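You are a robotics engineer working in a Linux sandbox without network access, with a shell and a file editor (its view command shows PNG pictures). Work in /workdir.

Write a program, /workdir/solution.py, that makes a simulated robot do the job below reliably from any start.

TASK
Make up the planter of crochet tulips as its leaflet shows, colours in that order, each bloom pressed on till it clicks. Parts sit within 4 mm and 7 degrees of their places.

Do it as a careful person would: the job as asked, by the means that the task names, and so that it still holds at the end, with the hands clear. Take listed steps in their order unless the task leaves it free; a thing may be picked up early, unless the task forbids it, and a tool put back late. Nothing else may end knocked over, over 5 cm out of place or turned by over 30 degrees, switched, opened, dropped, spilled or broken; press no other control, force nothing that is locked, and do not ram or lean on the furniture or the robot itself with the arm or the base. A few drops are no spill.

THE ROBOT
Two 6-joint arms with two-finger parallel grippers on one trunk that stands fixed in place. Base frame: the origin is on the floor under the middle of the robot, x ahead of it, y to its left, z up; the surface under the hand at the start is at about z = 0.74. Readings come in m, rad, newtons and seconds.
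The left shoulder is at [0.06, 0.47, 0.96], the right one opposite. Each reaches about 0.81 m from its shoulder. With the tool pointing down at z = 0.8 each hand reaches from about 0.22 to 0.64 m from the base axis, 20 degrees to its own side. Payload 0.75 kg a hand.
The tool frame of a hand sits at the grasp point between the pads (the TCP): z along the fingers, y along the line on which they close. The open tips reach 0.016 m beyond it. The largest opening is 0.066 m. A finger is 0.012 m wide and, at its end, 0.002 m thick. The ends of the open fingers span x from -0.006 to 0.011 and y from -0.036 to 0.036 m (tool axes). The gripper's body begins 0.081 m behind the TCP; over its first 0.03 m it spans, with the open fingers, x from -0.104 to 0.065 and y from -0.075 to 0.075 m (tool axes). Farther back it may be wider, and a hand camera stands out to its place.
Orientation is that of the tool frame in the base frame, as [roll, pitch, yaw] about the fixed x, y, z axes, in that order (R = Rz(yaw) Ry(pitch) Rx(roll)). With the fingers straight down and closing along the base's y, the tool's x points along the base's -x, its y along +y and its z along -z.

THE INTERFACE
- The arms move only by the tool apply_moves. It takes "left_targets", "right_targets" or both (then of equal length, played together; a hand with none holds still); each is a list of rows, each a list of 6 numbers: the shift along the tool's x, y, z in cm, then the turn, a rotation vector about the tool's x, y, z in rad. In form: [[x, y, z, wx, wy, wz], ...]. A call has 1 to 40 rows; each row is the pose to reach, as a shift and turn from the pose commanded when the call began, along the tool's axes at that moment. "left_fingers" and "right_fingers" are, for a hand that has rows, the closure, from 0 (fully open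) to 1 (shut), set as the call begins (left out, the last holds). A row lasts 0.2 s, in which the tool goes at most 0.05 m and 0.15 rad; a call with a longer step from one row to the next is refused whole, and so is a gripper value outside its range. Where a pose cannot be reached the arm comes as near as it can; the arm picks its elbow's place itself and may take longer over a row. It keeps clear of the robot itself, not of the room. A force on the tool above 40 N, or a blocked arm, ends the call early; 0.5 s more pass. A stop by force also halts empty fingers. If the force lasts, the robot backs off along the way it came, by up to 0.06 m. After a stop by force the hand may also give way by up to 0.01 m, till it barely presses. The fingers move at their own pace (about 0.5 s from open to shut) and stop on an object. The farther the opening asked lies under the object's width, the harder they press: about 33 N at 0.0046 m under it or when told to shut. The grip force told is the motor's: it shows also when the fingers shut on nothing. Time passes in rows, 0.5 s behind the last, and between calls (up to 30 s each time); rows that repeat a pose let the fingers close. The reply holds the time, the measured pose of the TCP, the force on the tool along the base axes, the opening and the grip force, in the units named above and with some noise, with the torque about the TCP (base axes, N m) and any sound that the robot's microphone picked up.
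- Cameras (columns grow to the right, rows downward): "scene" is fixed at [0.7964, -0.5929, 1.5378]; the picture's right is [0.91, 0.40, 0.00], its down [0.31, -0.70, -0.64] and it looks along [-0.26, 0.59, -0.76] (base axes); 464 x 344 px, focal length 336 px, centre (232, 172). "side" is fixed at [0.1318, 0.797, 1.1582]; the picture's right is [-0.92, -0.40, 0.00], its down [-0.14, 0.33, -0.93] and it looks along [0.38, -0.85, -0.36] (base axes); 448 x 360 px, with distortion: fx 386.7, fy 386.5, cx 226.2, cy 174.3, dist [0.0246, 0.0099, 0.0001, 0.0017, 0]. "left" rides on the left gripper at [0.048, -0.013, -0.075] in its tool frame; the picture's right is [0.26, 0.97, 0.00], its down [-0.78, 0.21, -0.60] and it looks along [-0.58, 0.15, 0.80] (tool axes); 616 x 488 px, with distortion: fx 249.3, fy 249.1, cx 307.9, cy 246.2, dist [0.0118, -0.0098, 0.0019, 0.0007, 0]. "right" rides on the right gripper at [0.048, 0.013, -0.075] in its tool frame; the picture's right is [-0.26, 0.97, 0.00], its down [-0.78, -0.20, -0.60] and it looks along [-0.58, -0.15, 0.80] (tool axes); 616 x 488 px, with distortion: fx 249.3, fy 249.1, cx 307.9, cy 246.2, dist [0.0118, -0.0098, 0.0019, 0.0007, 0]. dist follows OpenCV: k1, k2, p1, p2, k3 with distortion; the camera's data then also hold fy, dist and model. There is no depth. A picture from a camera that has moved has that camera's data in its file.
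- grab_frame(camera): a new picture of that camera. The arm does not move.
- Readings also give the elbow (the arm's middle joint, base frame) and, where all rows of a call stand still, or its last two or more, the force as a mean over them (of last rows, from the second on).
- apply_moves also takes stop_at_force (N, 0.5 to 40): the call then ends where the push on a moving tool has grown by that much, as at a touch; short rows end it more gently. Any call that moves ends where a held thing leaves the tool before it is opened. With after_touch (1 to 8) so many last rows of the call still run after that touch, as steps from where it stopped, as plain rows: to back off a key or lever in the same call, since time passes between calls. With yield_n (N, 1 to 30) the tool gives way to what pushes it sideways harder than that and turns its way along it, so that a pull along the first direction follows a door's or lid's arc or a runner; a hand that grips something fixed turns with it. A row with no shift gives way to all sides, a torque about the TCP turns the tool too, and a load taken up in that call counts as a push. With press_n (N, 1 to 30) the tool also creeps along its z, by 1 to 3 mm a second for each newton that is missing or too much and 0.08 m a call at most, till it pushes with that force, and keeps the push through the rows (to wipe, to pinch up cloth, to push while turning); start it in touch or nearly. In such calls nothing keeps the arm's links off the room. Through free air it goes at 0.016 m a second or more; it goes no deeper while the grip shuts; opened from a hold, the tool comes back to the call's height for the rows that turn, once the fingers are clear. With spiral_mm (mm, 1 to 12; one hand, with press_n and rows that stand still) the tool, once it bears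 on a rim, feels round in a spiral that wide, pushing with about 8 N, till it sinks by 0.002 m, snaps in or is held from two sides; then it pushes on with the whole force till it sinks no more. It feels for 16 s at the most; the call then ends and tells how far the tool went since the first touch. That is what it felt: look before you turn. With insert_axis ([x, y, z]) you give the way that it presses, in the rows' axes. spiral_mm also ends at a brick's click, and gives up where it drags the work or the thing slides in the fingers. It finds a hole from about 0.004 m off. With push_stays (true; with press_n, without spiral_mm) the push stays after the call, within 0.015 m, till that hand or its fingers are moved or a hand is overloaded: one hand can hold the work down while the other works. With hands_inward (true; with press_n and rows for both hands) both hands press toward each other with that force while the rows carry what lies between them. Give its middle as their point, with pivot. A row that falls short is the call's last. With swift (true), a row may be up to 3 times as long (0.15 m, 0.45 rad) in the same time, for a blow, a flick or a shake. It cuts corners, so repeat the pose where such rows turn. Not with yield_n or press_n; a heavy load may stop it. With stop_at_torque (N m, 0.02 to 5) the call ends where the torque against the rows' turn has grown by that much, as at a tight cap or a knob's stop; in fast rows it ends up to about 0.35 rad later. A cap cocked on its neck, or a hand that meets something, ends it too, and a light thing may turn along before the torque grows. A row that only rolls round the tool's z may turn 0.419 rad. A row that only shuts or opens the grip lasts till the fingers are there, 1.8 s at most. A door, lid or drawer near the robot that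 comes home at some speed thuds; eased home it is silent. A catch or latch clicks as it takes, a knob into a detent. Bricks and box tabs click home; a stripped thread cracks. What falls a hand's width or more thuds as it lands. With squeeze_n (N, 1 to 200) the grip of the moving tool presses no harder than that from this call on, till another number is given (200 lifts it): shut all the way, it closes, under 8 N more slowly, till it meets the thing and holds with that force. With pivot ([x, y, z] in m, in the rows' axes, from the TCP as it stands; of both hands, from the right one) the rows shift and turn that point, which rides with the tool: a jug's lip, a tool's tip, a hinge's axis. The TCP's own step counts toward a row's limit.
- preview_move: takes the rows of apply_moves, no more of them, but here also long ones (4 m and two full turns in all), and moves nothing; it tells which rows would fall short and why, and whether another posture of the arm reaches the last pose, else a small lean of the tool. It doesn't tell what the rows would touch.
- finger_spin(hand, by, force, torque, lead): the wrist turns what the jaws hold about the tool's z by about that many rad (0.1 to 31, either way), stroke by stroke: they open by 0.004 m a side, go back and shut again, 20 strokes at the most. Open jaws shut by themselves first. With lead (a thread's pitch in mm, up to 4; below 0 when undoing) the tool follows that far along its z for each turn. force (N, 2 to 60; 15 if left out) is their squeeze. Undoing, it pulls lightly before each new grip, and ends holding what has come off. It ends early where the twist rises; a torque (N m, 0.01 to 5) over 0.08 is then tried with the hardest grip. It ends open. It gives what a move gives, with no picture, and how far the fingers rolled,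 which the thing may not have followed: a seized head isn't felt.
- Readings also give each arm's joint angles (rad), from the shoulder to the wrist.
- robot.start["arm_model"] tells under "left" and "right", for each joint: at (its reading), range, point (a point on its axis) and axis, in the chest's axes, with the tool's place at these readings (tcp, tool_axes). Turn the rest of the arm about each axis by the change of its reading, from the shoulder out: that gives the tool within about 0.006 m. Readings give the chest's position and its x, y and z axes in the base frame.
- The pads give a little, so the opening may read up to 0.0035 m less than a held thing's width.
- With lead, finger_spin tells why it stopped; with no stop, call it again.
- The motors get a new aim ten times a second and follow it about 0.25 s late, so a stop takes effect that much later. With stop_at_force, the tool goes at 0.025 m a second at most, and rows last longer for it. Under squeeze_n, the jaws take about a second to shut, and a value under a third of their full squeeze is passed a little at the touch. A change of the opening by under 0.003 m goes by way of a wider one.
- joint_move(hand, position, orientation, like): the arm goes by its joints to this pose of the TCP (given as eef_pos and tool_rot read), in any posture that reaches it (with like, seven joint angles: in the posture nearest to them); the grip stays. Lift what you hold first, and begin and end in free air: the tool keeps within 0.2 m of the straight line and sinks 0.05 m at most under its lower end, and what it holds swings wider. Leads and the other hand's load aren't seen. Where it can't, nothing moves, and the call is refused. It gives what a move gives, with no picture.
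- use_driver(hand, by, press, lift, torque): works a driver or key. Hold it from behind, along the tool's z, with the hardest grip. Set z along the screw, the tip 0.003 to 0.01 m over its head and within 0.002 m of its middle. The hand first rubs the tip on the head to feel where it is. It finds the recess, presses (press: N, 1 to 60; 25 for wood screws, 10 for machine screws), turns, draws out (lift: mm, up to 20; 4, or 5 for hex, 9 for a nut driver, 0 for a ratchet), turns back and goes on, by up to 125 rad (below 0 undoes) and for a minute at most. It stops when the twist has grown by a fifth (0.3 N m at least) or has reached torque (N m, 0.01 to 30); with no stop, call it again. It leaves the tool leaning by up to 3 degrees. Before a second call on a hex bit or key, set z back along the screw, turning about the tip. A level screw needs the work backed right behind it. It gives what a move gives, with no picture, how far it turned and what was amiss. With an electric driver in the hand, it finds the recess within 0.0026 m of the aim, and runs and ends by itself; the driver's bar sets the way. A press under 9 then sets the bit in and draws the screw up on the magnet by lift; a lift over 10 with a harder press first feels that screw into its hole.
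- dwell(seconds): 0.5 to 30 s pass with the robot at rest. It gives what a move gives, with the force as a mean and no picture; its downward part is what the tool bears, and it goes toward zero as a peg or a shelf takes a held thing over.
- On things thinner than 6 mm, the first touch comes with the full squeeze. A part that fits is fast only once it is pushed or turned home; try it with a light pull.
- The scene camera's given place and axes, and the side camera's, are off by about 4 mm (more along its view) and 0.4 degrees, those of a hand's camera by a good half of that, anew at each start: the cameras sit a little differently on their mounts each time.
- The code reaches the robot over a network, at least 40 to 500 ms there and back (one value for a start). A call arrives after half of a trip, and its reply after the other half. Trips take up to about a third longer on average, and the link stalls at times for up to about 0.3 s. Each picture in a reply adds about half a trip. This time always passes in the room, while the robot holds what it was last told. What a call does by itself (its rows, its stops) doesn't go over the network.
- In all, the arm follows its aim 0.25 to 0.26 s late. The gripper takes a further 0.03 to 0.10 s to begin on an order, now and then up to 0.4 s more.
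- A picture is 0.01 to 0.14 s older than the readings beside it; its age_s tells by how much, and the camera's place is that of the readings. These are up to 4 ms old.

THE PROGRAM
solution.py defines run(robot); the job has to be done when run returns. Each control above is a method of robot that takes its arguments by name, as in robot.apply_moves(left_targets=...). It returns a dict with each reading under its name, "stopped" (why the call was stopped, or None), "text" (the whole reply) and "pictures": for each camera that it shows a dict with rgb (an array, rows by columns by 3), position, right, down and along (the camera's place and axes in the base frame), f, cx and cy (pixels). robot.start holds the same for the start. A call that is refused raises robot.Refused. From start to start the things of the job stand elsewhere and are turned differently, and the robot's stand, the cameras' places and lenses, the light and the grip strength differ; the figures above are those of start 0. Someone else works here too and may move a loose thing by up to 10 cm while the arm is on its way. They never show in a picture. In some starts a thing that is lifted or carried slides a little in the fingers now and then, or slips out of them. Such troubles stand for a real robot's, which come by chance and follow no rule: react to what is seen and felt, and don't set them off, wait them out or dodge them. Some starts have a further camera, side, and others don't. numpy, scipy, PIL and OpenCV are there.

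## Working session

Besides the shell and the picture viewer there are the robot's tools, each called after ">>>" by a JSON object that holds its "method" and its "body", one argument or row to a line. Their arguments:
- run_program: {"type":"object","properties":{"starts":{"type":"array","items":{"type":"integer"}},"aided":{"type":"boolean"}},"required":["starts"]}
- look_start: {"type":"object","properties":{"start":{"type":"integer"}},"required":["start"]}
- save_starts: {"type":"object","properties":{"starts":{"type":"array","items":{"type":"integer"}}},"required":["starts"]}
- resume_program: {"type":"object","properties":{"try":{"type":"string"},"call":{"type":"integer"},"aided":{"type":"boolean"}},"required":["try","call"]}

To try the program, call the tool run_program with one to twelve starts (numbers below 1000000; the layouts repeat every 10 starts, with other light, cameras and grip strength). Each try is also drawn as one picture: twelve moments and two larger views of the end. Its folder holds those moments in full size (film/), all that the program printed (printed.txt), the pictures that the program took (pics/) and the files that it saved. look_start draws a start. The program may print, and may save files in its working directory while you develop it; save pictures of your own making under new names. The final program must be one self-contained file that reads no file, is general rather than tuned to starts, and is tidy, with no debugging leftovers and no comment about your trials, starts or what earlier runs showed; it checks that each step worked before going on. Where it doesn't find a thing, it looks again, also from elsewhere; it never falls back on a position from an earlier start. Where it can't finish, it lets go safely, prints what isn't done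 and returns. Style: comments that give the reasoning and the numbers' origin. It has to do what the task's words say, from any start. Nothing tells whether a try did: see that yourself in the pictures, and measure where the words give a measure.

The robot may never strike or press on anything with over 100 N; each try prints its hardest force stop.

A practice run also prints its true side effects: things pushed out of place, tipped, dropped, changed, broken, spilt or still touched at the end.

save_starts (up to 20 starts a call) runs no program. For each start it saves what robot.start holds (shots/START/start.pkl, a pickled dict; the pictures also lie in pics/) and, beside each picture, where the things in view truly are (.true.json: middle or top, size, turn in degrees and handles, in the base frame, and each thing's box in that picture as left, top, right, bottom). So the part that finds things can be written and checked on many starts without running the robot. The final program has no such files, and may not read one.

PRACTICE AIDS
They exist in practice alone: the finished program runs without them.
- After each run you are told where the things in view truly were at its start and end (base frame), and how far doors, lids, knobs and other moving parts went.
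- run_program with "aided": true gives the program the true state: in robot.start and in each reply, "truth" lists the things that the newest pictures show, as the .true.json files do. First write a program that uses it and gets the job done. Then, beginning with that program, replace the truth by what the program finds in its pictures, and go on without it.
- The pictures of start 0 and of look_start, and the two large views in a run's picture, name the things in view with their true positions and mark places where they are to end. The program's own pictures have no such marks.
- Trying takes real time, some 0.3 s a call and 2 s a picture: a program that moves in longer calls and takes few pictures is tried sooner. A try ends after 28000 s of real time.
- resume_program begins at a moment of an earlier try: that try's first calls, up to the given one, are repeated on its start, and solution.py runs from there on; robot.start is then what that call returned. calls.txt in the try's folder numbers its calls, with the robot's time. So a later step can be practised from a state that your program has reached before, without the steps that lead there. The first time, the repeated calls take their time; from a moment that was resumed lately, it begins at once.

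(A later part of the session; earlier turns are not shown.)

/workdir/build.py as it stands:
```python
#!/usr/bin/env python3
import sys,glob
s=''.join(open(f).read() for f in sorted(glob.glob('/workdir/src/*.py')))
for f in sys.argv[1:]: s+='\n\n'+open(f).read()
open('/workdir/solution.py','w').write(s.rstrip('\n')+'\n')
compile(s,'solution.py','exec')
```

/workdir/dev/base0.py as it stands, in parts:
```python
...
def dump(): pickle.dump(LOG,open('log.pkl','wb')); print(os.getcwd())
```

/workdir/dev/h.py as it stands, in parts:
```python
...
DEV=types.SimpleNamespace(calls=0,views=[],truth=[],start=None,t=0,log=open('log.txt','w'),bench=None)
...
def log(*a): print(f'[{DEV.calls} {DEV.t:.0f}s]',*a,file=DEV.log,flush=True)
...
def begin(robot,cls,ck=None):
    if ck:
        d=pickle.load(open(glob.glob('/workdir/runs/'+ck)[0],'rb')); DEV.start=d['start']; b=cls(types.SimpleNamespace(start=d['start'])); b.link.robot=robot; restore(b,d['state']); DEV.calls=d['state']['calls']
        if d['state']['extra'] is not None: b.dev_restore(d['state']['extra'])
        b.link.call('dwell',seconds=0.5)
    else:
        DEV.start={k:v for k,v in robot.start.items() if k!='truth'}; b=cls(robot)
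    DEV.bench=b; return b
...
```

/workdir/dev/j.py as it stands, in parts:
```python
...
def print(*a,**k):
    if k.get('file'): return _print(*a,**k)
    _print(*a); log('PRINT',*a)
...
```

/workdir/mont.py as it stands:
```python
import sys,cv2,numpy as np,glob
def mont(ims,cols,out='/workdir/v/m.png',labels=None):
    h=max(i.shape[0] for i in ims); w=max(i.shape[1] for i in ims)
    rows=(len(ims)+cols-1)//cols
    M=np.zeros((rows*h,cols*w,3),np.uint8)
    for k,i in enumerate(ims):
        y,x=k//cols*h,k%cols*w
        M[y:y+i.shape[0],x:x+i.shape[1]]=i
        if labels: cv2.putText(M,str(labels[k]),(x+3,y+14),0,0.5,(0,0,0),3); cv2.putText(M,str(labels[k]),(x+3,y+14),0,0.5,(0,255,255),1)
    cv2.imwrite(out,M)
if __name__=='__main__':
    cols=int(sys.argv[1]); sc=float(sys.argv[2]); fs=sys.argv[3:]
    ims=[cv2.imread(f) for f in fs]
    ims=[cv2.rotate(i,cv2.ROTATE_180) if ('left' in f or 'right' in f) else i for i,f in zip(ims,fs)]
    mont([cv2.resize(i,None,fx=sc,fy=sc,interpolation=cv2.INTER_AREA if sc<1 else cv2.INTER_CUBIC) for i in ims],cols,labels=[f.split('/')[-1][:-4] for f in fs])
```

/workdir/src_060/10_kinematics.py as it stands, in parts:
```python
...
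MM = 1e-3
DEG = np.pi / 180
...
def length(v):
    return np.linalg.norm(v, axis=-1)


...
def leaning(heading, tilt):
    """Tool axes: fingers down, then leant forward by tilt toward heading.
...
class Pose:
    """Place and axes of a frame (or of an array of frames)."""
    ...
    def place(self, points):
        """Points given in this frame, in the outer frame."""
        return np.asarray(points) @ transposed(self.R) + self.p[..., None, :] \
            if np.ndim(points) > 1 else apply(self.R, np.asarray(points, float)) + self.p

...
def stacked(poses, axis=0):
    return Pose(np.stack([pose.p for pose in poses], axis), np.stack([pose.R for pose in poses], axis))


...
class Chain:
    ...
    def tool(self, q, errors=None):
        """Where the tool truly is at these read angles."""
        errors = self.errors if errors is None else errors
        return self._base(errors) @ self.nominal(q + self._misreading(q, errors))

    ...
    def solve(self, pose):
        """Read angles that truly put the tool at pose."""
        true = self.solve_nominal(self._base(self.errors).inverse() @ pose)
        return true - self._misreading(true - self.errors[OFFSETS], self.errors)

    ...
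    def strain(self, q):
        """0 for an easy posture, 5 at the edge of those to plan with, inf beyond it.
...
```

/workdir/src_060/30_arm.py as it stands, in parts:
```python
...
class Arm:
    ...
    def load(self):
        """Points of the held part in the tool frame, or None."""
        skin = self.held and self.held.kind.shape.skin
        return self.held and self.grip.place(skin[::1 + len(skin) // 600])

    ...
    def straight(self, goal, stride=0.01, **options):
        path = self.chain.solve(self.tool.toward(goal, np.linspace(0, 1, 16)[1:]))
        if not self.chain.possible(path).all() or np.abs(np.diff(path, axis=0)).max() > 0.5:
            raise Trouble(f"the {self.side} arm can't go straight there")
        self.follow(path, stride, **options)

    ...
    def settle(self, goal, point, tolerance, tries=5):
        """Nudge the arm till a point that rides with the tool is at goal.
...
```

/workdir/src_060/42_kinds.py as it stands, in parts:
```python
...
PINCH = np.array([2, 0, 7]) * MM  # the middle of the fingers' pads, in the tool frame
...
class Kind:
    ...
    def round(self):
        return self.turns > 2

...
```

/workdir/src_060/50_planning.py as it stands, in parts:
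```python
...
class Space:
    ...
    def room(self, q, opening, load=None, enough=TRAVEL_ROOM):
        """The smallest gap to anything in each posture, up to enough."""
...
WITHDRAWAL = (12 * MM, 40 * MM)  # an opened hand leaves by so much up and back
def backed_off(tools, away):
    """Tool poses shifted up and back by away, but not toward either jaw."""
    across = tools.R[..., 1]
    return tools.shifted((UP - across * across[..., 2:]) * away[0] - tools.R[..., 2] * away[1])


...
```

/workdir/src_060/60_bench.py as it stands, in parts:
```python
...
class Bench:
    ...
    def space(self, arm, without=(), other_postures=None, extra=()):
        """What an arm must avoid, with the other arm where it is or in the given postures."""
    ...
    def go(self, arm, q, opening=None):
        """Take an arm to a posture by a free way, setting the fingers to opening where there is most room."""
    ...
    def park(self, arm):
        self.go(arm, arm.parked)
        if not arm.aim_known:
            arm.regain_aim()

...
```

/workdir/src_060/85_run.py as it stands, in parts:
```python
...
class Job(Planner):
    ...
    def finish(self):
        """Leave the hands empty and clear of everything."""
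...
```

View /workdir/v/m.png

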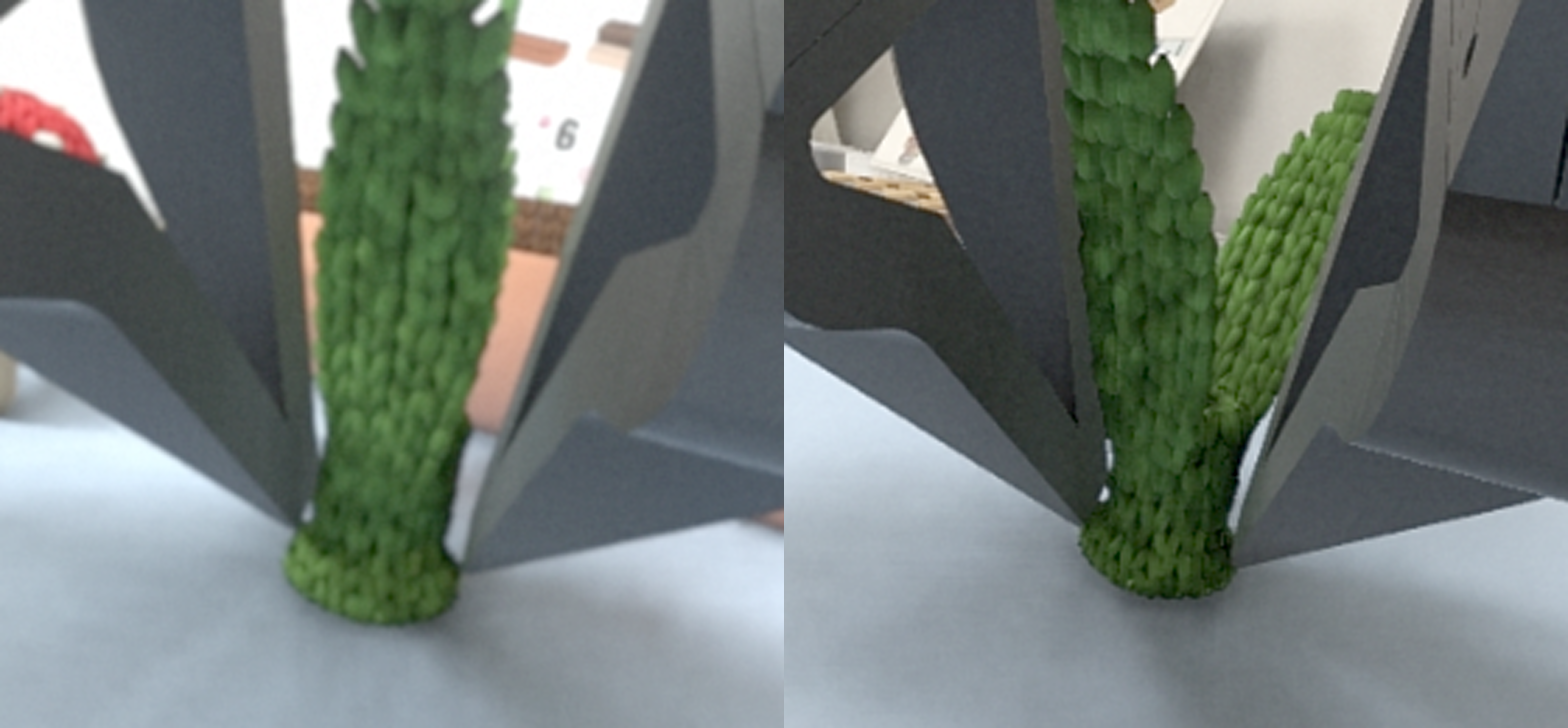

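```bash
cd /workdir; grep -n "def settle" -B2 -A28 src/30_arm.py | cut -c1-170;  grep -n "def straight" -A22 src/30_arm.py | cut -c1-170; grep -n "def follow" -A45 src/30_arm.py | cut -c1-170; grep -n "def slide" -A16 src/30_arm.py | cut -c1-170
```

```text
173-        return J[:3] - cross_matrix(self.tool.R @ point) @ J[3:]
174-
175:    def settle(self, goal, point, tolerance, tries=5):
176-        """Nudge the arm till a point that rides with the tool is at goal.
177-
178-        Each joint is taken as a hinge with play: it stays put till its aim has
179-        left the friction band. The band is taken narrow so as to fall short.
180-        """
181-        for _ in range(tries):
182-            wanted, shift = goal - self.tool.place(point), np.zeros(3)
183-            if length(wanted) < tolerance:
184-                break
185-            low = np.minimum(self.aims(self.q, -0.8), self.aim)
186-            high = np.maximum(self.aims(self.q, 0.8), self.aim)
187-            by_shift, speeds = np.linalg.inv(self.chain.jacobian(self.aim))[:, :3], self._speeds(point)
188-            for _ in range(60):
189-                aim = self.aim + by_shift @ shift
190-                shift += 0.6 * (wanted - speeds @ (aim - np.clip(aim, low, high)))
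191-            self.slide(shift)
192-        return length(goal - self.tool.place(point))
193-
194-    def come_down_to(self, pose, point, tolerance):
195-        """Arrive at pose from above with this point of the tool on its plumb line.
196-
197-        Each arrival scatters by about 1 mm, but the readings show by how much,
198-        and from there a short way straight down drifts by only a third of that.
199-        So the hand bobs up and comes down again till an arrival is good.
200-        """
201-        bias = np.zeros(3)
202-        for attempt in range(14):
203-            bob = pose.shifted(bias + np.outer([8, 4, 0], UP) * MM)
158:    def straight(self, goal, stride=0.01, **options):
159-        path = self.chain.solve(self.tool.toward(goal, np.linspace(0, 1, 16)[1:]))
160-        if not self.chain.possible(path).all() or np.abs(np.diff(path, axis=0)).max() > 0.5:
161-            raise Trouble(f"the {self.side} arm can't go straight there")
162-        self.follow(path, stride, **options)
163-
164-    def slide(self, shift, stride=0.003):
165-        """Shift the aim without any turn, which would add a jitter of some mrad."""
166-        rows = int(np.clip(np.ceil(length(shift) / stride), 2, 39))
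167-        share = np.r_[np.arange(1, rows + 1), rows] / rows
168-        self._rows(self.chain.nominal(self.aim).shifted(share[:, None] * shift))
169-
170-    def _speeds(self, point):
171-        """How a point that rides with the tool moves with each joint."""
172-        J = self.chain.jacobian(self.q + self.chain.errors[OFFSETS])
173-        return J[:3] - cross_matrix(self.tool.R @ point) @ J[3:]
174-
175-    def settle(self, goal, point, tolerance, tries=5):
176-        """Nudge the arm till a point that rides with the tool is at goal.
177-
178-        Each joint is taken as a hinge with play: it stays put till its aim has
179-        left the friction band. The band is taken narrow so as to fall short.
180-        """
139:    def follow(self, path, stride=0.03, relax=True, learn=True):
140-        """Go through these postures, by stride a row.
141-
142-        A joint that is held by friction slowly creeps on to its aim, so at the
143-        end the aims are relaxed to the middle of the friction band.
144-        """
145-        path = self._paced(np.vstack([self.q, path]), stride)
146-        way = np.clip(np.diff(path, axis=0) / 0.05e-3, -1, 1)
147-        aims = self.aims(path[1:], way)
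148-        self.send(np.vstack([aims, aims[-1], aims[-1]] + [self.aims(path[-1])] * relax))
149-        miss = path[-1] - self.q
150-        if np.abs(miss).max() > 0.08:  # far more than friction and load explain
151-            self.lose_aim()
152-            raise Trouble(f"the {self.side} arm did not arrive")
153-        if learn:
154-            lesson = np.clip(miss, -0.01, 0.01) * (np.abs(way[-1]) == 1)
155-            self.trim += lesson * (0.3 + 0.15 * np.outer([-1, 1], way[-1]))
156-            self.trim = np.clip(self.trim, -0.03, 0.03)
157-
158-    def straight(self, goal, stride=0.01, **options):
159-        path = self.chain.solve(self.tool.toward(goal, np.linspace(0, 1, 16)[1:]))
160-        if not self.chain.possible(path).all() or np.abs(np.diff(path, axis=0)).max() > 0.5:
161-            raise Trouble(f"the {self.side} arm can't go straight there")
162-        self.follow(path, stride, **options)
163-
164-    def slide(self, shift, stride=0.003):
165-        """Shift the aim without any turn, which would add a jitter of some mrad."""
166-        rows = int(np.clip(np.ceil(length(shift) / stride), 2, 39))
167-        share = np.r_[np.arange(1, rows + 1), rows] / rows
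168-        self._rows(self.chain.nominal(self.aim).shifted(share[:, None] * shift))
169-
170-    def _speeds(self, point):
171-        """How a point that rides with the tool moves with each joint."""
172-        J = self.chain.jacobian(self.q + self.chain.errors[OFFSETS])
173-        return J[:3] - cross_matrix(self.tool.R @ point) @ J[3:]
174-
175-    def settle(self, goal, point, tolerance, tries=5):
176-        """Nudge the arm till a point that rides with the tool is at goal.
177-
178-        Each joint is taken as a hinge with play: it stays put till its aim has
179-        left the friction band. The band is taken narrow so as to fall short.
180-        """
181-        for _ in range(tries):
182-            wanted, shift = goal - self.tool.place(point), np.zeros(3)
183-            if length(wanted) < tolerance:
184-                break
164:    def slide(self, shift, stride=0.003):
165-        """Shift the aim without any turn, which would add a jitter of some mrad."""
166-        rows = int(np.clip(np.ceil(length(shift) / stride), 2, 39))
167-        share = np.r_[np.arange(1, rows + 1), rows] / rows
168-        self._rows(self.chain.nominal(self.aim).shifted(share[:, None] * shift))
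169-
170-    def _speeds(self, point):
171-        """How a point that rides with the tool moves with each joint."""
172-        J = self.chain.jacobian(self.q + self.chain.errors[OFFSETS])
173-        return J[:3] - cross_matrix(self.tool.R @ point) @ J[3:]
174-
175-    def settle(self, goal, point, tolerance, tries=5):
176-        """Nudge the arm till a point that rides with the tool is at goal.
177-
178-        Each joint is taken as a hinge with play: it stays put till its aim has
179-        left the friction band. The band is taken narrow so as to fall short.
180-        """
```

```bash
cd /workdir; P=runs/060_start161/pics; python3 - <<'E'
import glob,json,os
fs=sorted(glob.glob('/workdir/runs/060_start161/pics/*.json'),key=lambda f:int(os.path.basename(f).split('_')[0]))
for f in fs[-75:]:
    d=json.load(open(f)); print(os.path.basename(f)[:-5],[round(x*100,1) for x in d['position']],[round(x,2) for x in d['along']])
E
```

```text
1071_right [50.2, -8.8, 93.6] [0.45, 0.89, -0.05]
1072_left [46.9, 12.7, 101.8] [0.62, -0.77, -0.15]
1077_right [50.7, -9.0, 93.6] [0.44, 0.9, -0.06]
1078_left [46.9, 12.7, 101.8] [0.62, -0.77, -0.16]
1083_right [50.5, -8.8, 93.7] [0.45, 0.89, -0.05]
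1084_left [46.9, 12.7, 101.8] [0.62, -0.77, -0.16]
1087_right [49.5, -11.8, 97.3] [0.45, 0.89, -0.05]
1088_left [46.9, 12.7, 101.8] [0.62, -0.77, -0.16]
1092_left [43.1, 33.2, 96.7] [0.62, -0.76, -0.16]
1094_left [36.8, 10.8, 96.9] [0.72, 0.61, -0.34]
1096_left [36.7, 13.2, 96.9] [0.94, -0.09, -0.34]
1098_left [53.0, 29.9, 99.6] [0.15, -0.98, -0.15]
1103_right [43.8, -12.3, 96.7] [0.76, 0.55, -0.35]
1105_right [37.8, 3.8, 94.0] [0.91, -0.42, 0.05]
1107_right [41.1, -8.8, 96.6] [0.88, 0.33, -0.33]
1109_right [55.0, -18.4, 93.1] [0.12, 0.99, 0.01]
1112_right [46.9, -9.6, 98.6] [0.66, 0.74, -0.16]
1122_right [46.9, -10.0, 98.3] [0.66, 0.73, -0.16]
1126_right [50.7, -16.2, 96.6] [0.38, 0.91, -0.19]
1128_right [39.1, -0.8, 96.9] [0.98, -0.16, -0.14]
1131_right [44.9, -7.6, 98.7] [0.83, 0.54, -0.15]
1141_right [45.2, -7.5, 99.1] [0.83, 0.53, -0.15]
1145_right [39.8, -5.1, 96.6] [0.94, 0.08, -0.32]
1147_right [55.0, -18.4, 93.2] [0.13, 0.99, 0.01]
1150_right [47.4, -10.0, 98.5] [0.66, 0.73, -0.15]
1157_right [48.6, -7.5, 94.6] [0.66, 0.74, -0.16]
1159_left [47.2, 12.7, 101.8] [0.89, -0.43, -0.17]
1161_right [48.6, -7.5, 94.6] [0.66, 0.74, -0.16]
1162_left [47.2, 12.7, 101.8] [0.89, -0.43, -0.17]
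1167_right [49.2, -7.6, 94.6] [0.66, 0.74, -0.15]
1168_left [47.2, 12.7, 101.8] [0.89, -0.43, -0.17]
1171_right [48.3, -10.5, 98.7] [0.66, 0.74, -0.15]
1172_left [47.2, 12.7, 101.9] [0.89, -0.43, -0.17]
1176_right [41.3, -8.7, 96.7] [0.88, 0.34, -0.33]
1178_right [55.2, -18.5, 93.1] [0.13, 0.99, 0.0]
1181_right [50.1, -12.5, 95.5] [0.44, 0.89, 0.13]
1188_right [51.1, -9.1, 92.3] [0.44, 0.89, 0.13]
1190_left [47.4, 12.6, 102.1] [0.24, -0.97, 0.02]
1192_right [51.1, -9.1, 92.2] [0.43, 0.89, 0.14]
1193_left [47.4, 12.6, 102.1] [0.24, -0.97, 0.02]
1197_right [50.7, -8.7, 92.4] [0.45, 0.89, 0.12]
1198_left [47.4, 12.6, 102.2] [0.24, -0.97, 0.02]
1201_right [49.1, -11.6, 95.4] [0.43, 0.89, 0.12]
1202_left [47.5, 12.6, 102.2] [0.24, -0.97, 0.02]
1206_right [39.6, -5.1, 96.8] [0.94, 0.08, -0.33]
1208_right [55.0, -18.5, 93.2] [0.13, 0.99, 0.0]
1211_right [49.1, -11.6, 97.2] [0.45, 0.89, -0.06]
1215_right [50.1, -8.5, 93.6] [0.45, 0.89, -0.06]
1217_left [47.0, 12.9, 101.7] [0.24, -0.97, 0.02]
1219_right [50.2, -8.5, 93.7] [0.45, 0.89, -0.05]
1220_left [47.0, 12.9, 101.7] [0.24, -0.97, 0.02]
1224_right [50.7, -8.9, 93.7] [0.44, 0.9, -0.05]
1225_left [47.0, 12.9, 101.8] [0.24, -0.97, 0.02]
1228_right [49.8, -12.3, 97.4] [0.44, 0.9, -0.05]
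1229_left [47.0, 13.0, 101.8] [0.24, -0.97, 0.02]
1234_left [35.3, 14.8, 96.8] [0.89, 0.41, -0.17]
1236_left [47.0, 35.1, 96.8] [0.39, -0.86, -0.32]
1238_left [36.9, 4.9, 96.9] [0.89, 0.41, -0.17]
1240_left [47.5, 29.3, 99.5] [0.38, -0.86, -0.32]
1244_right [41.1, -8.6, 96.8] [0.88, 0.33, -0.33]
1246_right [54.6, -18.4, 93.4] [0.13, 0.99, 0.0]
1249_right [38.0, -1.8, 86.7] [0.04, 0.98, -0.18]
1259_right [37.9, -1.1, 83.9] [0.04, 0.99, -0.16]
1262_left [39.1, 3.1, 93.7] [0.98, 0.08, -0.17]
1263_right [50.3, -13.7, 88.2] [0.43, 0.88, -0.18]
1289_right [50.4, -13.7, 84.8] [0.43, 0.89, -0.15]
1290_left [39.0, 3.1, 93.8] [0.98, 0.08, -0.17]
1293_right [49.5, -16.5, 88.8] [0.44, 0.89, -0.15]
1294_left [39.0, 3.1, 93.8] [0.98, 0.08, -0.17]
1298_left [47.0, 35.2, 96.6] [0.4, -0.86, -0.32]
1300_left [35.3, 14.7, 97.0] [0.89, 0.41, -0.17]
1302_left [36.5, 9.2, 96.8] [0.97, 0.16, -0.18]
1304_left [53.0, 30.0, 99.4] [0.15, -0.94, -0.32]
1308_right [41.4, -8.9, 96.6] [0.88, 0.33, -0.34]
1310_right [55.1, -18.4, 93.4] [0.13, 0.99, 0.01]
```

```bash
cd /workdir; P=runs/060_start161/pics; python3 mont.py 3 0.85 $P/1112_*.png $P/1122_*.png $P/1131_*.png $P/1141_*.png $P/1150_*.png $P/1157_*.png $P/1159_*.png $P/1308_*.png $P/1310_*.png
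```

```text
(no output)
```

View /workdir/v/m.png

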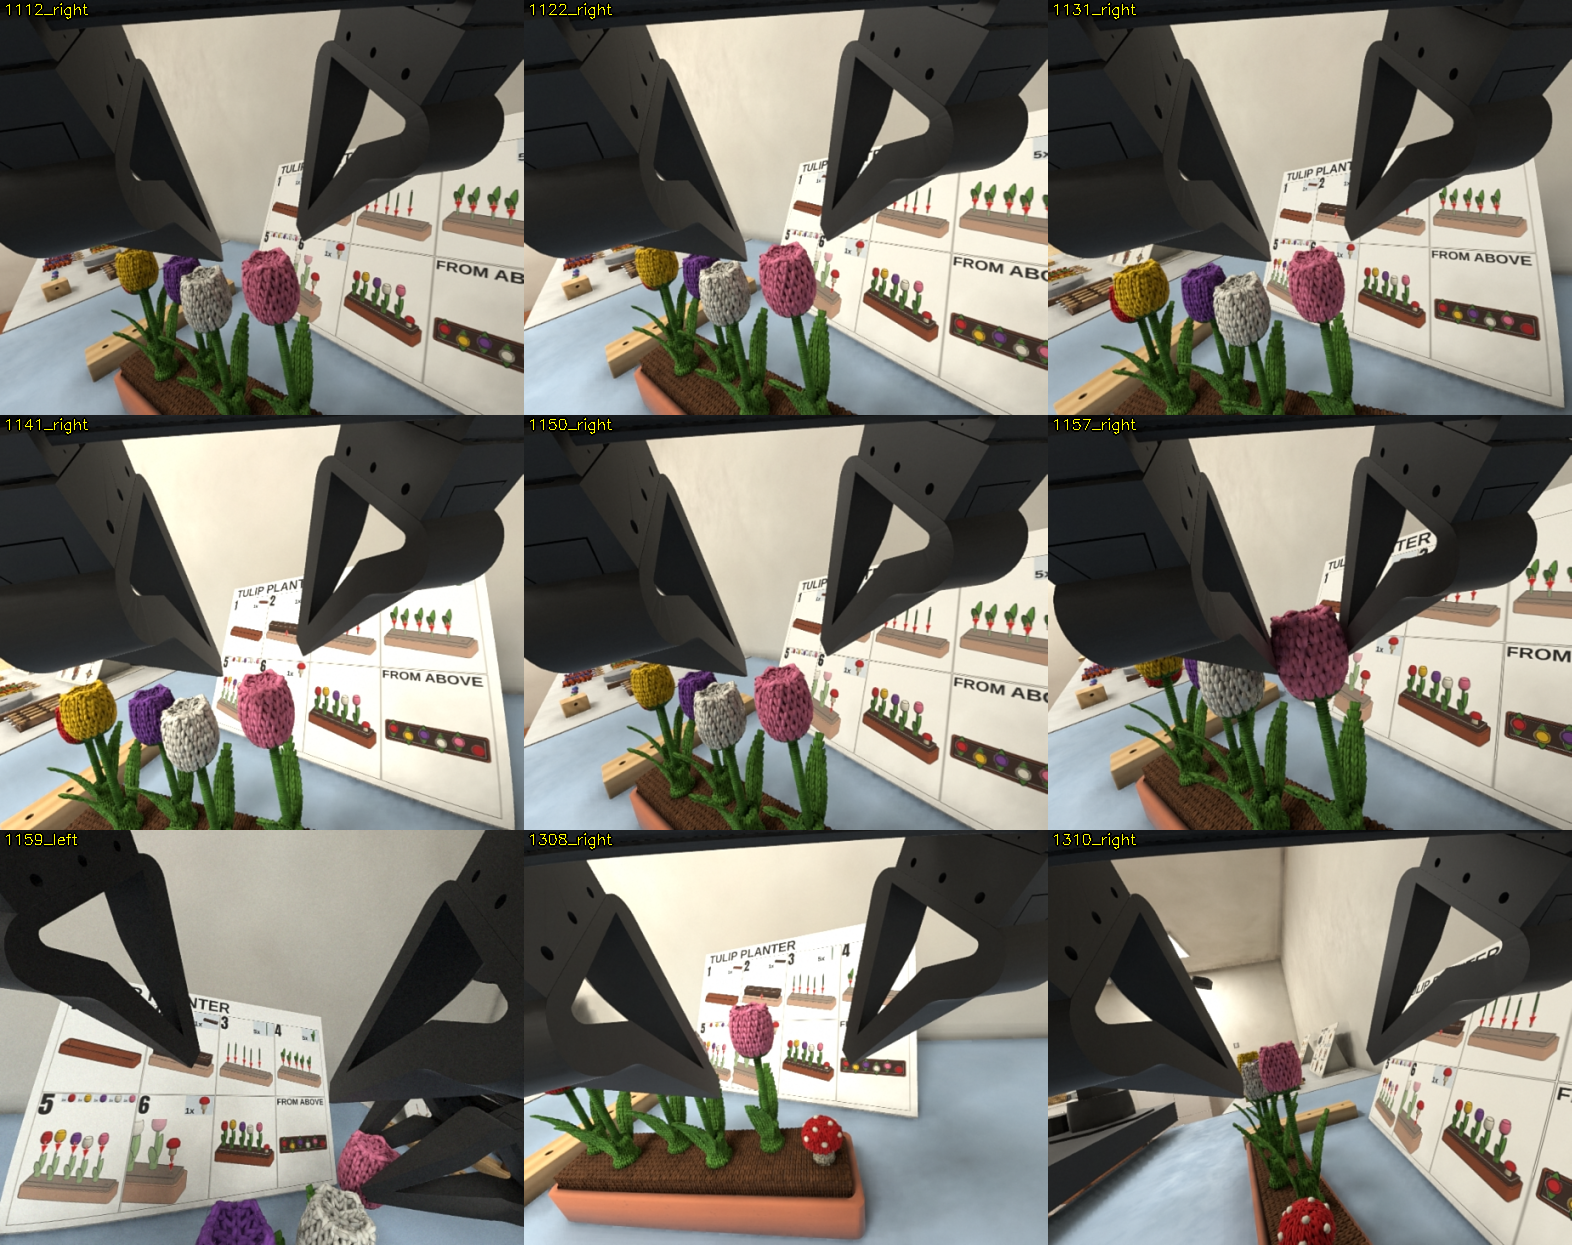

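```bash
cd /workdir; cat dev/few.py | cut -c1-200; cat dev/h.py | cut -c1-220; sed -n 1,138p src/30_arm.py | cut -c1-160; grep -c "keeps the hand" runs/05[1469]_start*/printed.txt | grep -v ":0"
```

```text
MOST_TROUBLES=6
# ---- dev harness ----
import pickle,time,types,glob,os
np.set_printoptions(precision=1,suppress=True,linewidth=170)
DEV=types.SimpleNamespace(calls=0,views=[],truth=[],start=None,t=0,log=open('log.txt','w'),bench=None)
_call=Link.call
def _logged(self,name,**k):
    DEV.calls+=1
    r=_call(self,name,**k)
    if r.get('truth'): DEV.truth=r['truth']
    DEV.t=r.get('time_s',DEV.t); DEV.last=r
    odd=[l for l in r['text'].splitlines() if l.startswith('heard')]+([r['stopped']] if r['stopped'] else [])
    if odd: log('  !',name,odd)
    return r
Link.call=_logged
def log(*a): print(f'[{DEV.calls} {DEV.t:.0f}s]',*a,file=DEV.log,flush=True)
_look=Arm.look
def _looked(self):
    v=_look(self); v.n=len(DEV.views); v.fits=[]
    DEV.views.append(dict(side=v.arm.side,q=v.q,opening=v.opening,oq=v.other[1:],lens=v.lens,distortion=v.distortion,focal=v.focal,pose=P2(v.pose),call=DEV.calls,truth=DEV.truth,fits=v.fits)); return v
Arm.look=_looked
def P2(p): return None if p is None else (np.array(p.p),np.array(p.R))
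def dump_views():
    pickle.dump(dict(start=DEV.start,state=state(DEV.bench),views=DEV.views),open('views.pkl','wb'))
SHAPES=dict(PLANTER=PLANTER,PAD=PAD,EYELETS=EYELETS,RACK=RACK,STEM=STEM,LEAVES=LEAVES,TOADSTOOL=TOADSTOOL,**BLOOMS)
def shname(s): return next((k for k,x in SHAPES.items() if x is s),'?')
_fit=fit_widely; _fit1=fit
def fit(*a):
    DEV.nfit=getattr(DEV,'nfit',0)+1; _fit1(*a)
def fit_widely(guesses,views,reach=8*MM):
    before=[g.pose for g in guesses]; DEV.nfit=0; _fit(guesses,views,reach)
    if len(views)<=8 and not getattr(DEV,'quiet',0):
        rec=[(shname(g.shape),P2(g.pose),P2(b),g.spread,P2(g.frame),[(r.kind.name,P2(r.pose),r in g.rivals) for r in g.screens]) for g,b in zip(guesses,before)]
        for v in views: v.fits.append(rec)
        log('  fit'+('*%d'%DEV.nfit)*(DEV.nfit>1),[v.n for v in views],*[f"{shname(g.shape)} a{g.agreement:.2f} s{g.shown/MM:.0f} d{(g.pose.p-b.p)/MM} r{rotvec_of(g.pose.R@b.R.T)/DEG} q{g.doubt(np.zeros(3))/MM:.1f}" for 
_find=Slices.find
def _quiet_find(self,*a):
    DEV.quiet=1; r=_find(self,*a); DEV.quiet=0; log('  find',a[0].name,len(self.views),[(round(g.agreement,2),(g.pose.p/MM).round().tolist(),round(g.pose.R[2,2],2)) for g in r]); return r
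Slices.find=_quiet_find
def state(b):
    return dict(calls=DEV.calls,arms=[dict({k:getattr(a,k,None) for k in('trim','aim','aim_known','grey','finger_pixels')},errors=a.chain.errors,anchor=P2(a.chain.anchor),grip=P2(a.grip),held=b.parts.index(a.held) if a.h
        parts=[(P2(p.pose),p.fitted,p.lost) for p in b.parts],seen=b.clutter.seen_through.astype(np.uint8),extra=b.dev_state() if hasattr(b,'dev_state') else None)
def checkpoint(b,tag=''):
    pickle.dump(dict(start=DEV.start,state=state(b)),open(f'ck{DEV.calls}.pkl','wb')); log('CHECKPOINT',DEV.calls,tag)
def restore(b,s):
    for a,d in zip(b.arms,s['arms']):
        for k in('trim','aim','aim_known','grey','finger_pixels'): setattr(a,k,d[k])
        a.chain.errors=d['errors']; a.chain.anchor=Pose(*d['anchor']); a.grip=d['grip'] and Pose(*d['grip']); a.held=None if d['held'] is None else b.parts[d['held']]
    for p,(pose,f,*l) in zip(b.parts,s['parts']): p.pose=pose and Pose(*pose); p.fitted=f; p.lost=l[0] if l else False
    b.clutter.seen_through=s['seen'].astype(int)[-len(b.clutter.cells):]
def begin(robot,cls,ck=None):
    if ck:
        d=pickle.load(open(glob.glob('/workdir/runs/'+ck)[0],'rb')); DEV.start=d['start']; b=cls(types.SimpleNamespace(start=d['start'])); b.link.robot=robot; restore(b,d['state']); DEV.calls=d['state']['calls']
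        if d['state']['extra'] is not None: b.dev_restore(d['state']['extra'])
        b.link.call('dwell',seconds=0.5)
    else:
        DEV.start={k:v for k,v in robot.start.items() if k!='truth'}; b=cls(robot)
    DEV.bench=b; return b
def tr(*names):
    for t in DEV.truth:
        if any(n in t['name'] for n in names): log('   truth',t['name'],t['centre'],'yaw',t['yaw'],'tilt',t['tilt'],t['foot_top_z'])
def tn(part):
    p=part.pose.place(part.kind.shape.corners).mean(0); key={'planter':'planter','pad':'pad'}.get(part.kind.name,part.kind.name.split()[-1])
    T=[t for t in DEV.truth if key in t['name']]
    if T: t=min(T,key=lambda t:length(np.array(t['centre'])-p)); log('   truth',t['name'],t['centre'],'yaw',t['yaw'],'tilt',t['tilt'],t['foot_top_z'])


# ----------------------------------------------------------------------------
# Moving a soft, sticky arm precisely
# ----------------------------------------------------------------------------

class Trouble(Exception):
    """A step that did not work; the caller may look again and retry."""


class Hopeless(Exception):
    """The job can't be finished."""


FULL_OPENING = 66 * MM
FULL_SQUEEZE = 200  # N; this lifts the limit
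LIGHT_SQUEEZE = 3  # N; for a planted part, on which a firmer grip would act as a lever and drag the pad along

# A joint rests below its aim by SAG for each N m of weight on it, and friction
# holds it back by STICK plus STICK_BY_LOAD for each N m. It yields by GIVE for
# each N m of a push. All are in rad, measured as aim minus reading.
SAG = np.array([0, 3.0, 2.9, 16, 12, 0]) * 1e-3
STICK = np.array([4.0, 3.5, 3.0, 2, 2, 4]) * 1e-3
STICK_BY_LOAD = np.array([0, 1.3, 1.2, 0, 0, 0]) * 1e-3
GIVE = np.array([3.0, 4.0, 3.7, 16, 11, 40]) * 1e-3


class Arm:
    """One arm, steered through the aims of its joints so as to allow for their lag."""

    def __init__(self, link, side):
        self.link, self.side = link, side
        self.chain = Chain(link.robot.start, side)
        self.update(link.robot.start)
        self.trim = np.zeros((2, 6))  # learnt lag beyond the model, going down and going up
        self.lose_aim()
        # Parked, the hand hangs in front of its shoulder, 0.3 m above the table.
        self.parked = self.chain.solve(Pose(self.chain.shoulder + [0.24, 0, 0.09], leaning(0, 0.1)))
        self.held = None  # the part in the fingers
        self.grip = None  # its pose in the tool frame
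        self.hold = None  # how it was taken
        self.misses = 0  # and how often it has missed its place since

    def update(self, reply):
        self.q = self.chain.read(reply, self.side)
        self.opening = reply[self.side + "_gripper_width"]

    @property
    def tool(self):
        return self.chain.tool(self.q)

    @property
    def other(self):
        return next(arm for arm in self.link.arms.values() if arm is not self)

    @property
    def load(self):
        """Points of the held part in the tool frame, or None."""
        skin = self.held and self.held.kind.shape.skin
        return self.held and self.grip.place(skin[::1 + len(skin) // 600])

    def learn_camera(self, views):
        """Find the fingers in this camera's pictures; they are its grey card."""
        brightest = np.max([view.rgb.max(2) for view in views], axis=0)
        always_dark = (brightest < 0.45 * np.percentile(brightest, 75)).astype(np.uint8)
        core = cv2.erode(always_dark, np.ones((9, 9))) > 0
        self.grey = np.mean([view.rgb[core].mean(0) for view in views], axis=0)
        self.finger_pixels = cv2.dilate(always_dark, np.ones((13, 13))) > 0

    def aims(self, q, way=0):
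        """The aims that bring the joints to q, going up (way 1), down (-1) or resting (0)."""
        load = self.chain.weight_torque(q)
        trim = (self.trim[0] * (1 - way) + self.trim[1] * (1 + way)) / 2
        return q - SAG * load + way * (STICK + STICK_BY_LOAD * np.abs(load)) + trim

    def lose_aim(self):
        """Rows count from the commanded pose, which after a stop can only be guessed."""
        self.aim, self.aim_known = self.aims(self.q), False

    def regain_aim(self):
        """joint_move takes an absolute pose, so it makes the commanded pose known again."""
        aim = self.aims(self.q)
        pose = self.chain.nominal(aim)
        with contextlib.suppress(Trouble):
            reply = self.link.call("joint_move", hand=self.side, position=pose.p.tolist(),
                                   orientation=Rotation.from_matrix(pose.R).as_euler("xyz").tolist(),
                                   like=np.insert(aim * self.chain.sign, 2, 0.0).tolist())
            self.aim, self.aim_known = aim, not reply["stopped"]

    def _rows(self, poses, **options):
        """Command poses of the faultless arm's tool, 40 at the most."""
        rows = self.chain.nominal(self.aim).inverse() @ poses
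        reply = self.link.call("apply_moves", **options, **{
            self.side + "_targets": np.c_[rows.p * 100, rotvec_of(rows.R).round(9)].tolist()})
        self.aim = self.chain.solve_nominal(poses[-1])
        if reply["stopped"]:
            self.lose_aim()
        self.check_grip()
        if reply["stopped"]:
            raise Trouble(f"the {self.side} arm was stopped: {reply['stopped']}")

    def check_grip(self):
        if self.held and self.opening < self.hold.width / 2:
            part = self.release()
            part.lost = True
            raise Trouble(f"the {part.kind.name} slipped out of the fingers")

    def release(self):
        """Note that the held part is held no longer."""
        part, self.held = self.held, None
        part.pose = self.tool @ self.grip
        return part

    def _steps(self, path):
        """How far the tool shifts and turns from each posture to the next."""
        pose = self.chain.nominal(path)
        return length(np.diff(pose.p, axis=0)), length(rotvec_of(pose.R[1:] @ transposed(pose.R[:-1])))

    def send(self, aims):
        """Command these aims, with rows put between where a step is near the limits of 0.05 m and 0.15 rad."""
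        aims = np.vstack([self.aim, aims])
        shifts, turns = self._steps(aims)
        cuts = np.maximum(shifts / 0.045, turns / 0.135)
        cuts[0] = max(cuts[0], np.abs(aims[1] - aims[0]).max() / 0.03)  # a gentle start
        aims = np.vstack([np.linspace(a, b, int(cut) + 2)[1:] for a, b, cut in zip(aims, aims[1:], cuts)])
        for first in range(0, len(aims), 40):
            self._rows(self.chain.nominal(aims[first:first + 40]))

    def _paced(self, path, stride):
        """The path cut into even rows, with a gentle start and end."""
        shifts, turns = self._steps(path)
        effort = np.max([shifts / stride, turns / 0.11, np.abs(np.diff(path, axis=0)).max(1) / 0.15], axis=0)
        done = np.r_[0, np.cumsum(effort + 1e-9)]
        rows = np.arange(np.ceil(done[-1]) + 1) + 0.5
        share = np.cumsum(np.minimum(1, np.minimum(rows, rows[::-1])))
        marks = np.r_[0, share / share[-1]] * done[-1]
        return np.stack([np.interp(marks, done, joint) for joint in path.T], axis=1)

runs/051_start122/printed.txt:1
runs/051_start125/printed.txt:1
runs/054_start131/printed.txt:2
runs/054_start135/printed.txt:1
runs/056_start144/printed.txt:1
runs/059_start151/printed.txt:1
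```

```bash
cd /workdir; cat > dev/e12.py <<'E'
def run(robot):
    job=begin(robot,Job); DEV.quiet=1
    job.begin(); D=[]
    rng=np.random.default_rng(1)
    fixed=[((.551,-.009,.923),h,t) for h,t in ((57,35),(42,35),(57,35),(72,45),(42,25))]
    for arm in job.arms[::-1]:
        s=1 if arm.side=='right' else -1; job.park(arm.other); n=0; todo=list(fixed) if s==1 else []
        while n<(13 if s==1 else 7):
            p,h,t=todo.pop(0) if todo else ((rng.uniform(.33,.56),rng.uniform(-.1,.1),.92),s*rng.uniform(20,90),rng.choice([25,35,45]))
            R=leaning(h*DEG,t*DEG); tool=Pose(np.array(p)-R@PINCH,R)
            q=arm.chain.solve(stacked([tool,backed_off(tool,WITHDRAWAL)]))
            if not arm.chain.strain(q).max()<1.5 or job.space(arm).room(q,.04).min()<.015: continue
            n+=1
            try:
                job.go(arm,q[1],.041)
                arm.straight(backed_off(tool,np.multiply(WITHDRAWAL,.35))); arm.straight(tool,stride=.005)
                T=[]; rec=[]
                for k in range(8):
                    e=tool.place(PINCH)-arm.tool.place(PINCH); T.append(str(e/MM)); rec.append((e,arm.q.copy(),arm.aim.copy(),arm.trim.copy(),DEV.t))
                    if length(e)<1*MM: break
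                    arm.settle(tool.place(PINCH),PINCH,1*MM,tries=1)
                log(arm.side[0],np.array(p)*100,'h%d t%d'%(h,t),'q4 %.2f'%arm.q[4],*T); D.append((arm.side,tool.place(PINCH),rec))
            except Trouble as tr_: log('trouble',tr_)
        log('trim',arm.trim*1e3)
    pickle.dump(dict(start=DEV.start,D=D,errors=[a.chain.errors for a in job.arms]),open('settle.pkl','wb'))
    job.finish()
E
./build.py dev/h.py dev/e12.py
```

```text
(no output)
```

>>> {"method": "run_program", "body": {
  "starts": [161,162,164],
  "aided": true
}}

```text
start 161: the program ran to its end; ended at 412 s after 195 calls; force stops 0; side effects: none; picture: runs/061_start161/film.png
truly, at the start (base frame, m): clay planter middle [0.601, 0.064, 0.763], turned 85.0 degrees; soil pad middle [0.485, 0.098, 0.766], turned -96.0 degrees; tulip stem middle [0.51, 0.311, 0.814], turned -90.0 degrees; leaf pair middle [0.288, 0.41, 0.776], turned -72.0 degrees; tulip stem middle [0.549, 0.309, 0.814], turned -90.0 degrees; leaf pair middle [0.451, 0.423, 0.776], turned -60.0 degrees; tulip stem middle [0.595, 0.307, 0.814], turned -90.0 degrees; leaf pair middle [0.389, 0.31, 0.776], turned 175.0 degrees; tulip stem middle [0.633, 0.309, 0.814], turned -90.0 degrees; leaf pair middle [0.744, 0.375, 0.776], turned -23.0 degrees; tulip stem middle [0.676, 0.306, 0.814], turned -90.0 degrees; leaf pair middle [0.614, 0.447, 0.776], turned -19.0 degrees; crochet toadstool middle [0.385, 0.078, 0.769], turned 136.0 degrees; tulip bloom middle [0.643, -0.242, 0.76], turned -20.0 degrees; tulip bloom middle [0.406, -0.049, 0.76], turned 102.0 degrees; tulip bloom middle [0.444, -0.115, 0.76], turned -36.0 degrees
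truly, at the end (base frame, m): clay planter middle [0.601, 0.064, 0.763], turned 85.0 degrees; soil pad middle [0.485, 0.098, 0.766], turned -96.0 degrees; tulip stem middle [0.51, 0.311, 0.814], turned -90.0 degrees; leaf pair middle [0.288, 0.41, 0.776], turned -72.0 degrees; tulip stem middle [0.549, 0.309, 0.814], turned -90.0 degrees; leaf pair middle [0.451, 0.423, 0.776], turned -60.0 degrees; tulip stem middle [0.595, 0.307, 0.814], turned -90.0 degrees; leaf pair middle [0.389, 0.31, 0.776], turned 175.0 degrees; tulip stem middle [0.633, 0.309, 0.814], turned -90.0 degrees; leaf pair middle [0.744, 0.375, 0.776], turned -23.0 degrees; tulip stem middle [0.676, 0.306, 0.814], turned -90.0 degrees; leaf pair middle [0.614, 0.447, 0.776], turned -19.0 degrees; crochet toadstool middle [0.385, 0.078, 0.769], turned 136.0 degrees; tulip bloom middle [0.643, -0.242, 0.76], turned -20.0 degrees; tulip bloom middle [0.406, -0.049, 0.76], turned 102.0 degrees; tulip bloom middle [0.444, -0.115, 0.76], turned -36.0 degrees
The leaflet shows, from the left: red, yellow, purple, white, pink

start 162: the program ran to its end; ended at 420 s after 183 calls; force stops 0; side effects: none; picture: runs/061_start162/film.png
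truly, at the start (base frame, m): clay planter middle [0.444, 0.168, 0.763], turned 176.0 degrees; soil pad middle [0.441, -0.073, 0.766], turned 21.0 degrees; tulip stem middle [0.45, 0.268, 0.814], turned -87.0 degrees; leaf pair middle [0.233, 0.22, 0.776], turned -113.0 degrees; tulip stem middle [0.489, 0.269, 0.814], turned -87.0 degrees; leaf pair middle [0.614, 0.404, 0.776], turned -87.0 degrees; tulip stem middle [0.535, 0.269, 0.814], turned -87.0 degrees; leaf pair middle [0.663, 0.153, 0.776], turned -31.0 degrees; tulip stem middle [0.573, 0.273, 0.814], turned -87.0 degrees; leaf pair middle [0.483, 0.363, 0.776], turned 136.0 degrees; tulip stem middle [0.617, 0.272, 0.814], turned -87.0 degrees; leaf pair middle [0.764, 0.477, 0.776], turned 132.0 degrees; crochet toadstool middle [0.712, 0.357, 0.769], turned 106.0 degrees; tulip bloom middle [0.592, 0.061, 0.76], turned 83.0 degrees; tulip bloom middle [0.677, -0.156, 0.76], turned -151.0 degrees; tulip bloom middle [0.576, -0.259, 0.76], turned 87.0 degrees
truly, at the end (base frame, m): clay planter middle [0.444, 0.168, 0.763], turned 176.0 degrees; soil pad middle [0.441, -0.073, 0.766], turned 21.0 degrees; tulip stem middle [0.45, 0.268, 0.814], turned -87.0 degrees; leaf pair middle [0.233, 0.22, 0.776], turned -113.0 degrees; tulip stem middle [0.489, 0.269, 0.814], turned -87.0 degrees; leaf pair middle [0.614, 0.404, 0.776], turned -87.0 degrees; tulip stem middle [0.535, 0.269, 0.814], turned -87.0 degrees; leaf pair middle [0.663, 0.153, 0.776], turned -31.0 degrees; tulip stem middle [0.573, 0.273, 0.814], turned -87.0 degrees; leaf pair middle [0.483, 0.363, 0.776], turned 136.0 degrees; tulip stem middle [0.617, 0.272, 0.814], turned -87.0 degrees; leaf pair middle [0.764, 0.477,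 0.776], turned 132.0 degrees; crochet toadstool middle [0.712, 0.357, 0.769], turned 106.0 degrees; tulip bloom middle [0.592, 0.061, 0.76], turned 83.0 degrees; tulip bloom middle [0.677, -0.156, 0.76], turned -151.0 degrees; tulip bloom middle [0.576, -0.259, 0.76], turned 87.0 degrees
The leaflet shows, from the left: red, yellow, purple, white, pink

start 164: the program ran to its end; ended at 379 s after 175 calls; force stops 0; side effects: none; picture: runs/061_start164/film.png
truly, at the start (base frame, m): clay planter middle [0.573, 0.125, 0.763], turned -84.0 degrees; soil pad middle [0.354, 0.069, 0.766], turned -96.0 degrees; tulip stem middle [0.52, 0.367, 0.814], turned -85.0 degrees; leaf pair middle [0.355, 0.431, 0.776], turned 179.0 degrees; tulip stem middle [0.559, 0.369, 0.814], turned -85.0 degrees; leaf pair middle [0.625, 0.471, 0.776], turned 77.0 degrees; tulip stem middle [0.605, 0.372, 0.814], turned -85.0 degrees; leaf pair middle [0.438, 0.556, 0.776], turned -121.0 degrees; tulip stem middle [0.643, 0.376, 0.814], turned -85.0 degrees; leaf pair middle [0.685, 0.568, 0.776], turned -90.0 degrees; tulip stem middle [0.687, 0.377, 0.814], turned -85.0 degrees; leaf pair middle [0.675, 0.281, 0.776], turned 137.0 degrees; crochet toadstool middle [0.423, 0.267, 0.769], turned 83.0 degrees; tulip bloom middle [0.678, 0.066, 0.76], turned -35.0 degrees; tulip bloom middle [0.478, 0.071, 0.76], turned 116.0 degrees; tulip bloom middle [0.449, -0.131, 0.76], turned -20.0 degrees
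truly, at the end (base frame, m): clay planter middle [0.573, 0.125, 0.763], turned -84.0 degrees; soil pad middle [0.354, 0.069, 0.766], turned -96.0 degrees; tulip stem middle [0.52, 0.367, 0.814], turned -85.0 degrees; leaf pair middle [0.355, 0.431, 0.776], turned 179.0 degrees; tulip stem middle [0.559, 0.369, 0.814], turned -85.0 degrees; leaf pair middle [0.625, 0.471, 0.776], turned 77.0 degrees; tulip stem middle [0.605, 0.372, 0.814], turned -85.0 degrees; leaf pair middle [0.438, 0.556, 0.776], turned -121.0 degrees; tulip stem middle [0.643, 0.376, 0.814], turned -85.0 degrees; leaf pair middle [0.685, 0.568, 0.776], turned -90.0 degrees; tulip stem middle [0.687, 0.377, 0.814], turned -85.0 degrees; leaf pair middle [0.675, 0.281, 0.776], turned 137.0 degrees; crochet toadstool middle [0.423, 0.267, 0.769], turned 83.0 degrees; tulip bloom middle [0.678, 0.066, 0.76], turned -35.0 degrees; tulip bloom middle [0.478, 0.071, 0.76], turned 116.0 degrees; tulip bloom middle [0.449, -0.131, 0.76], turned -20.0 degrees
The leaflet shows, from the left: red, yellow, purple, white, pink
```

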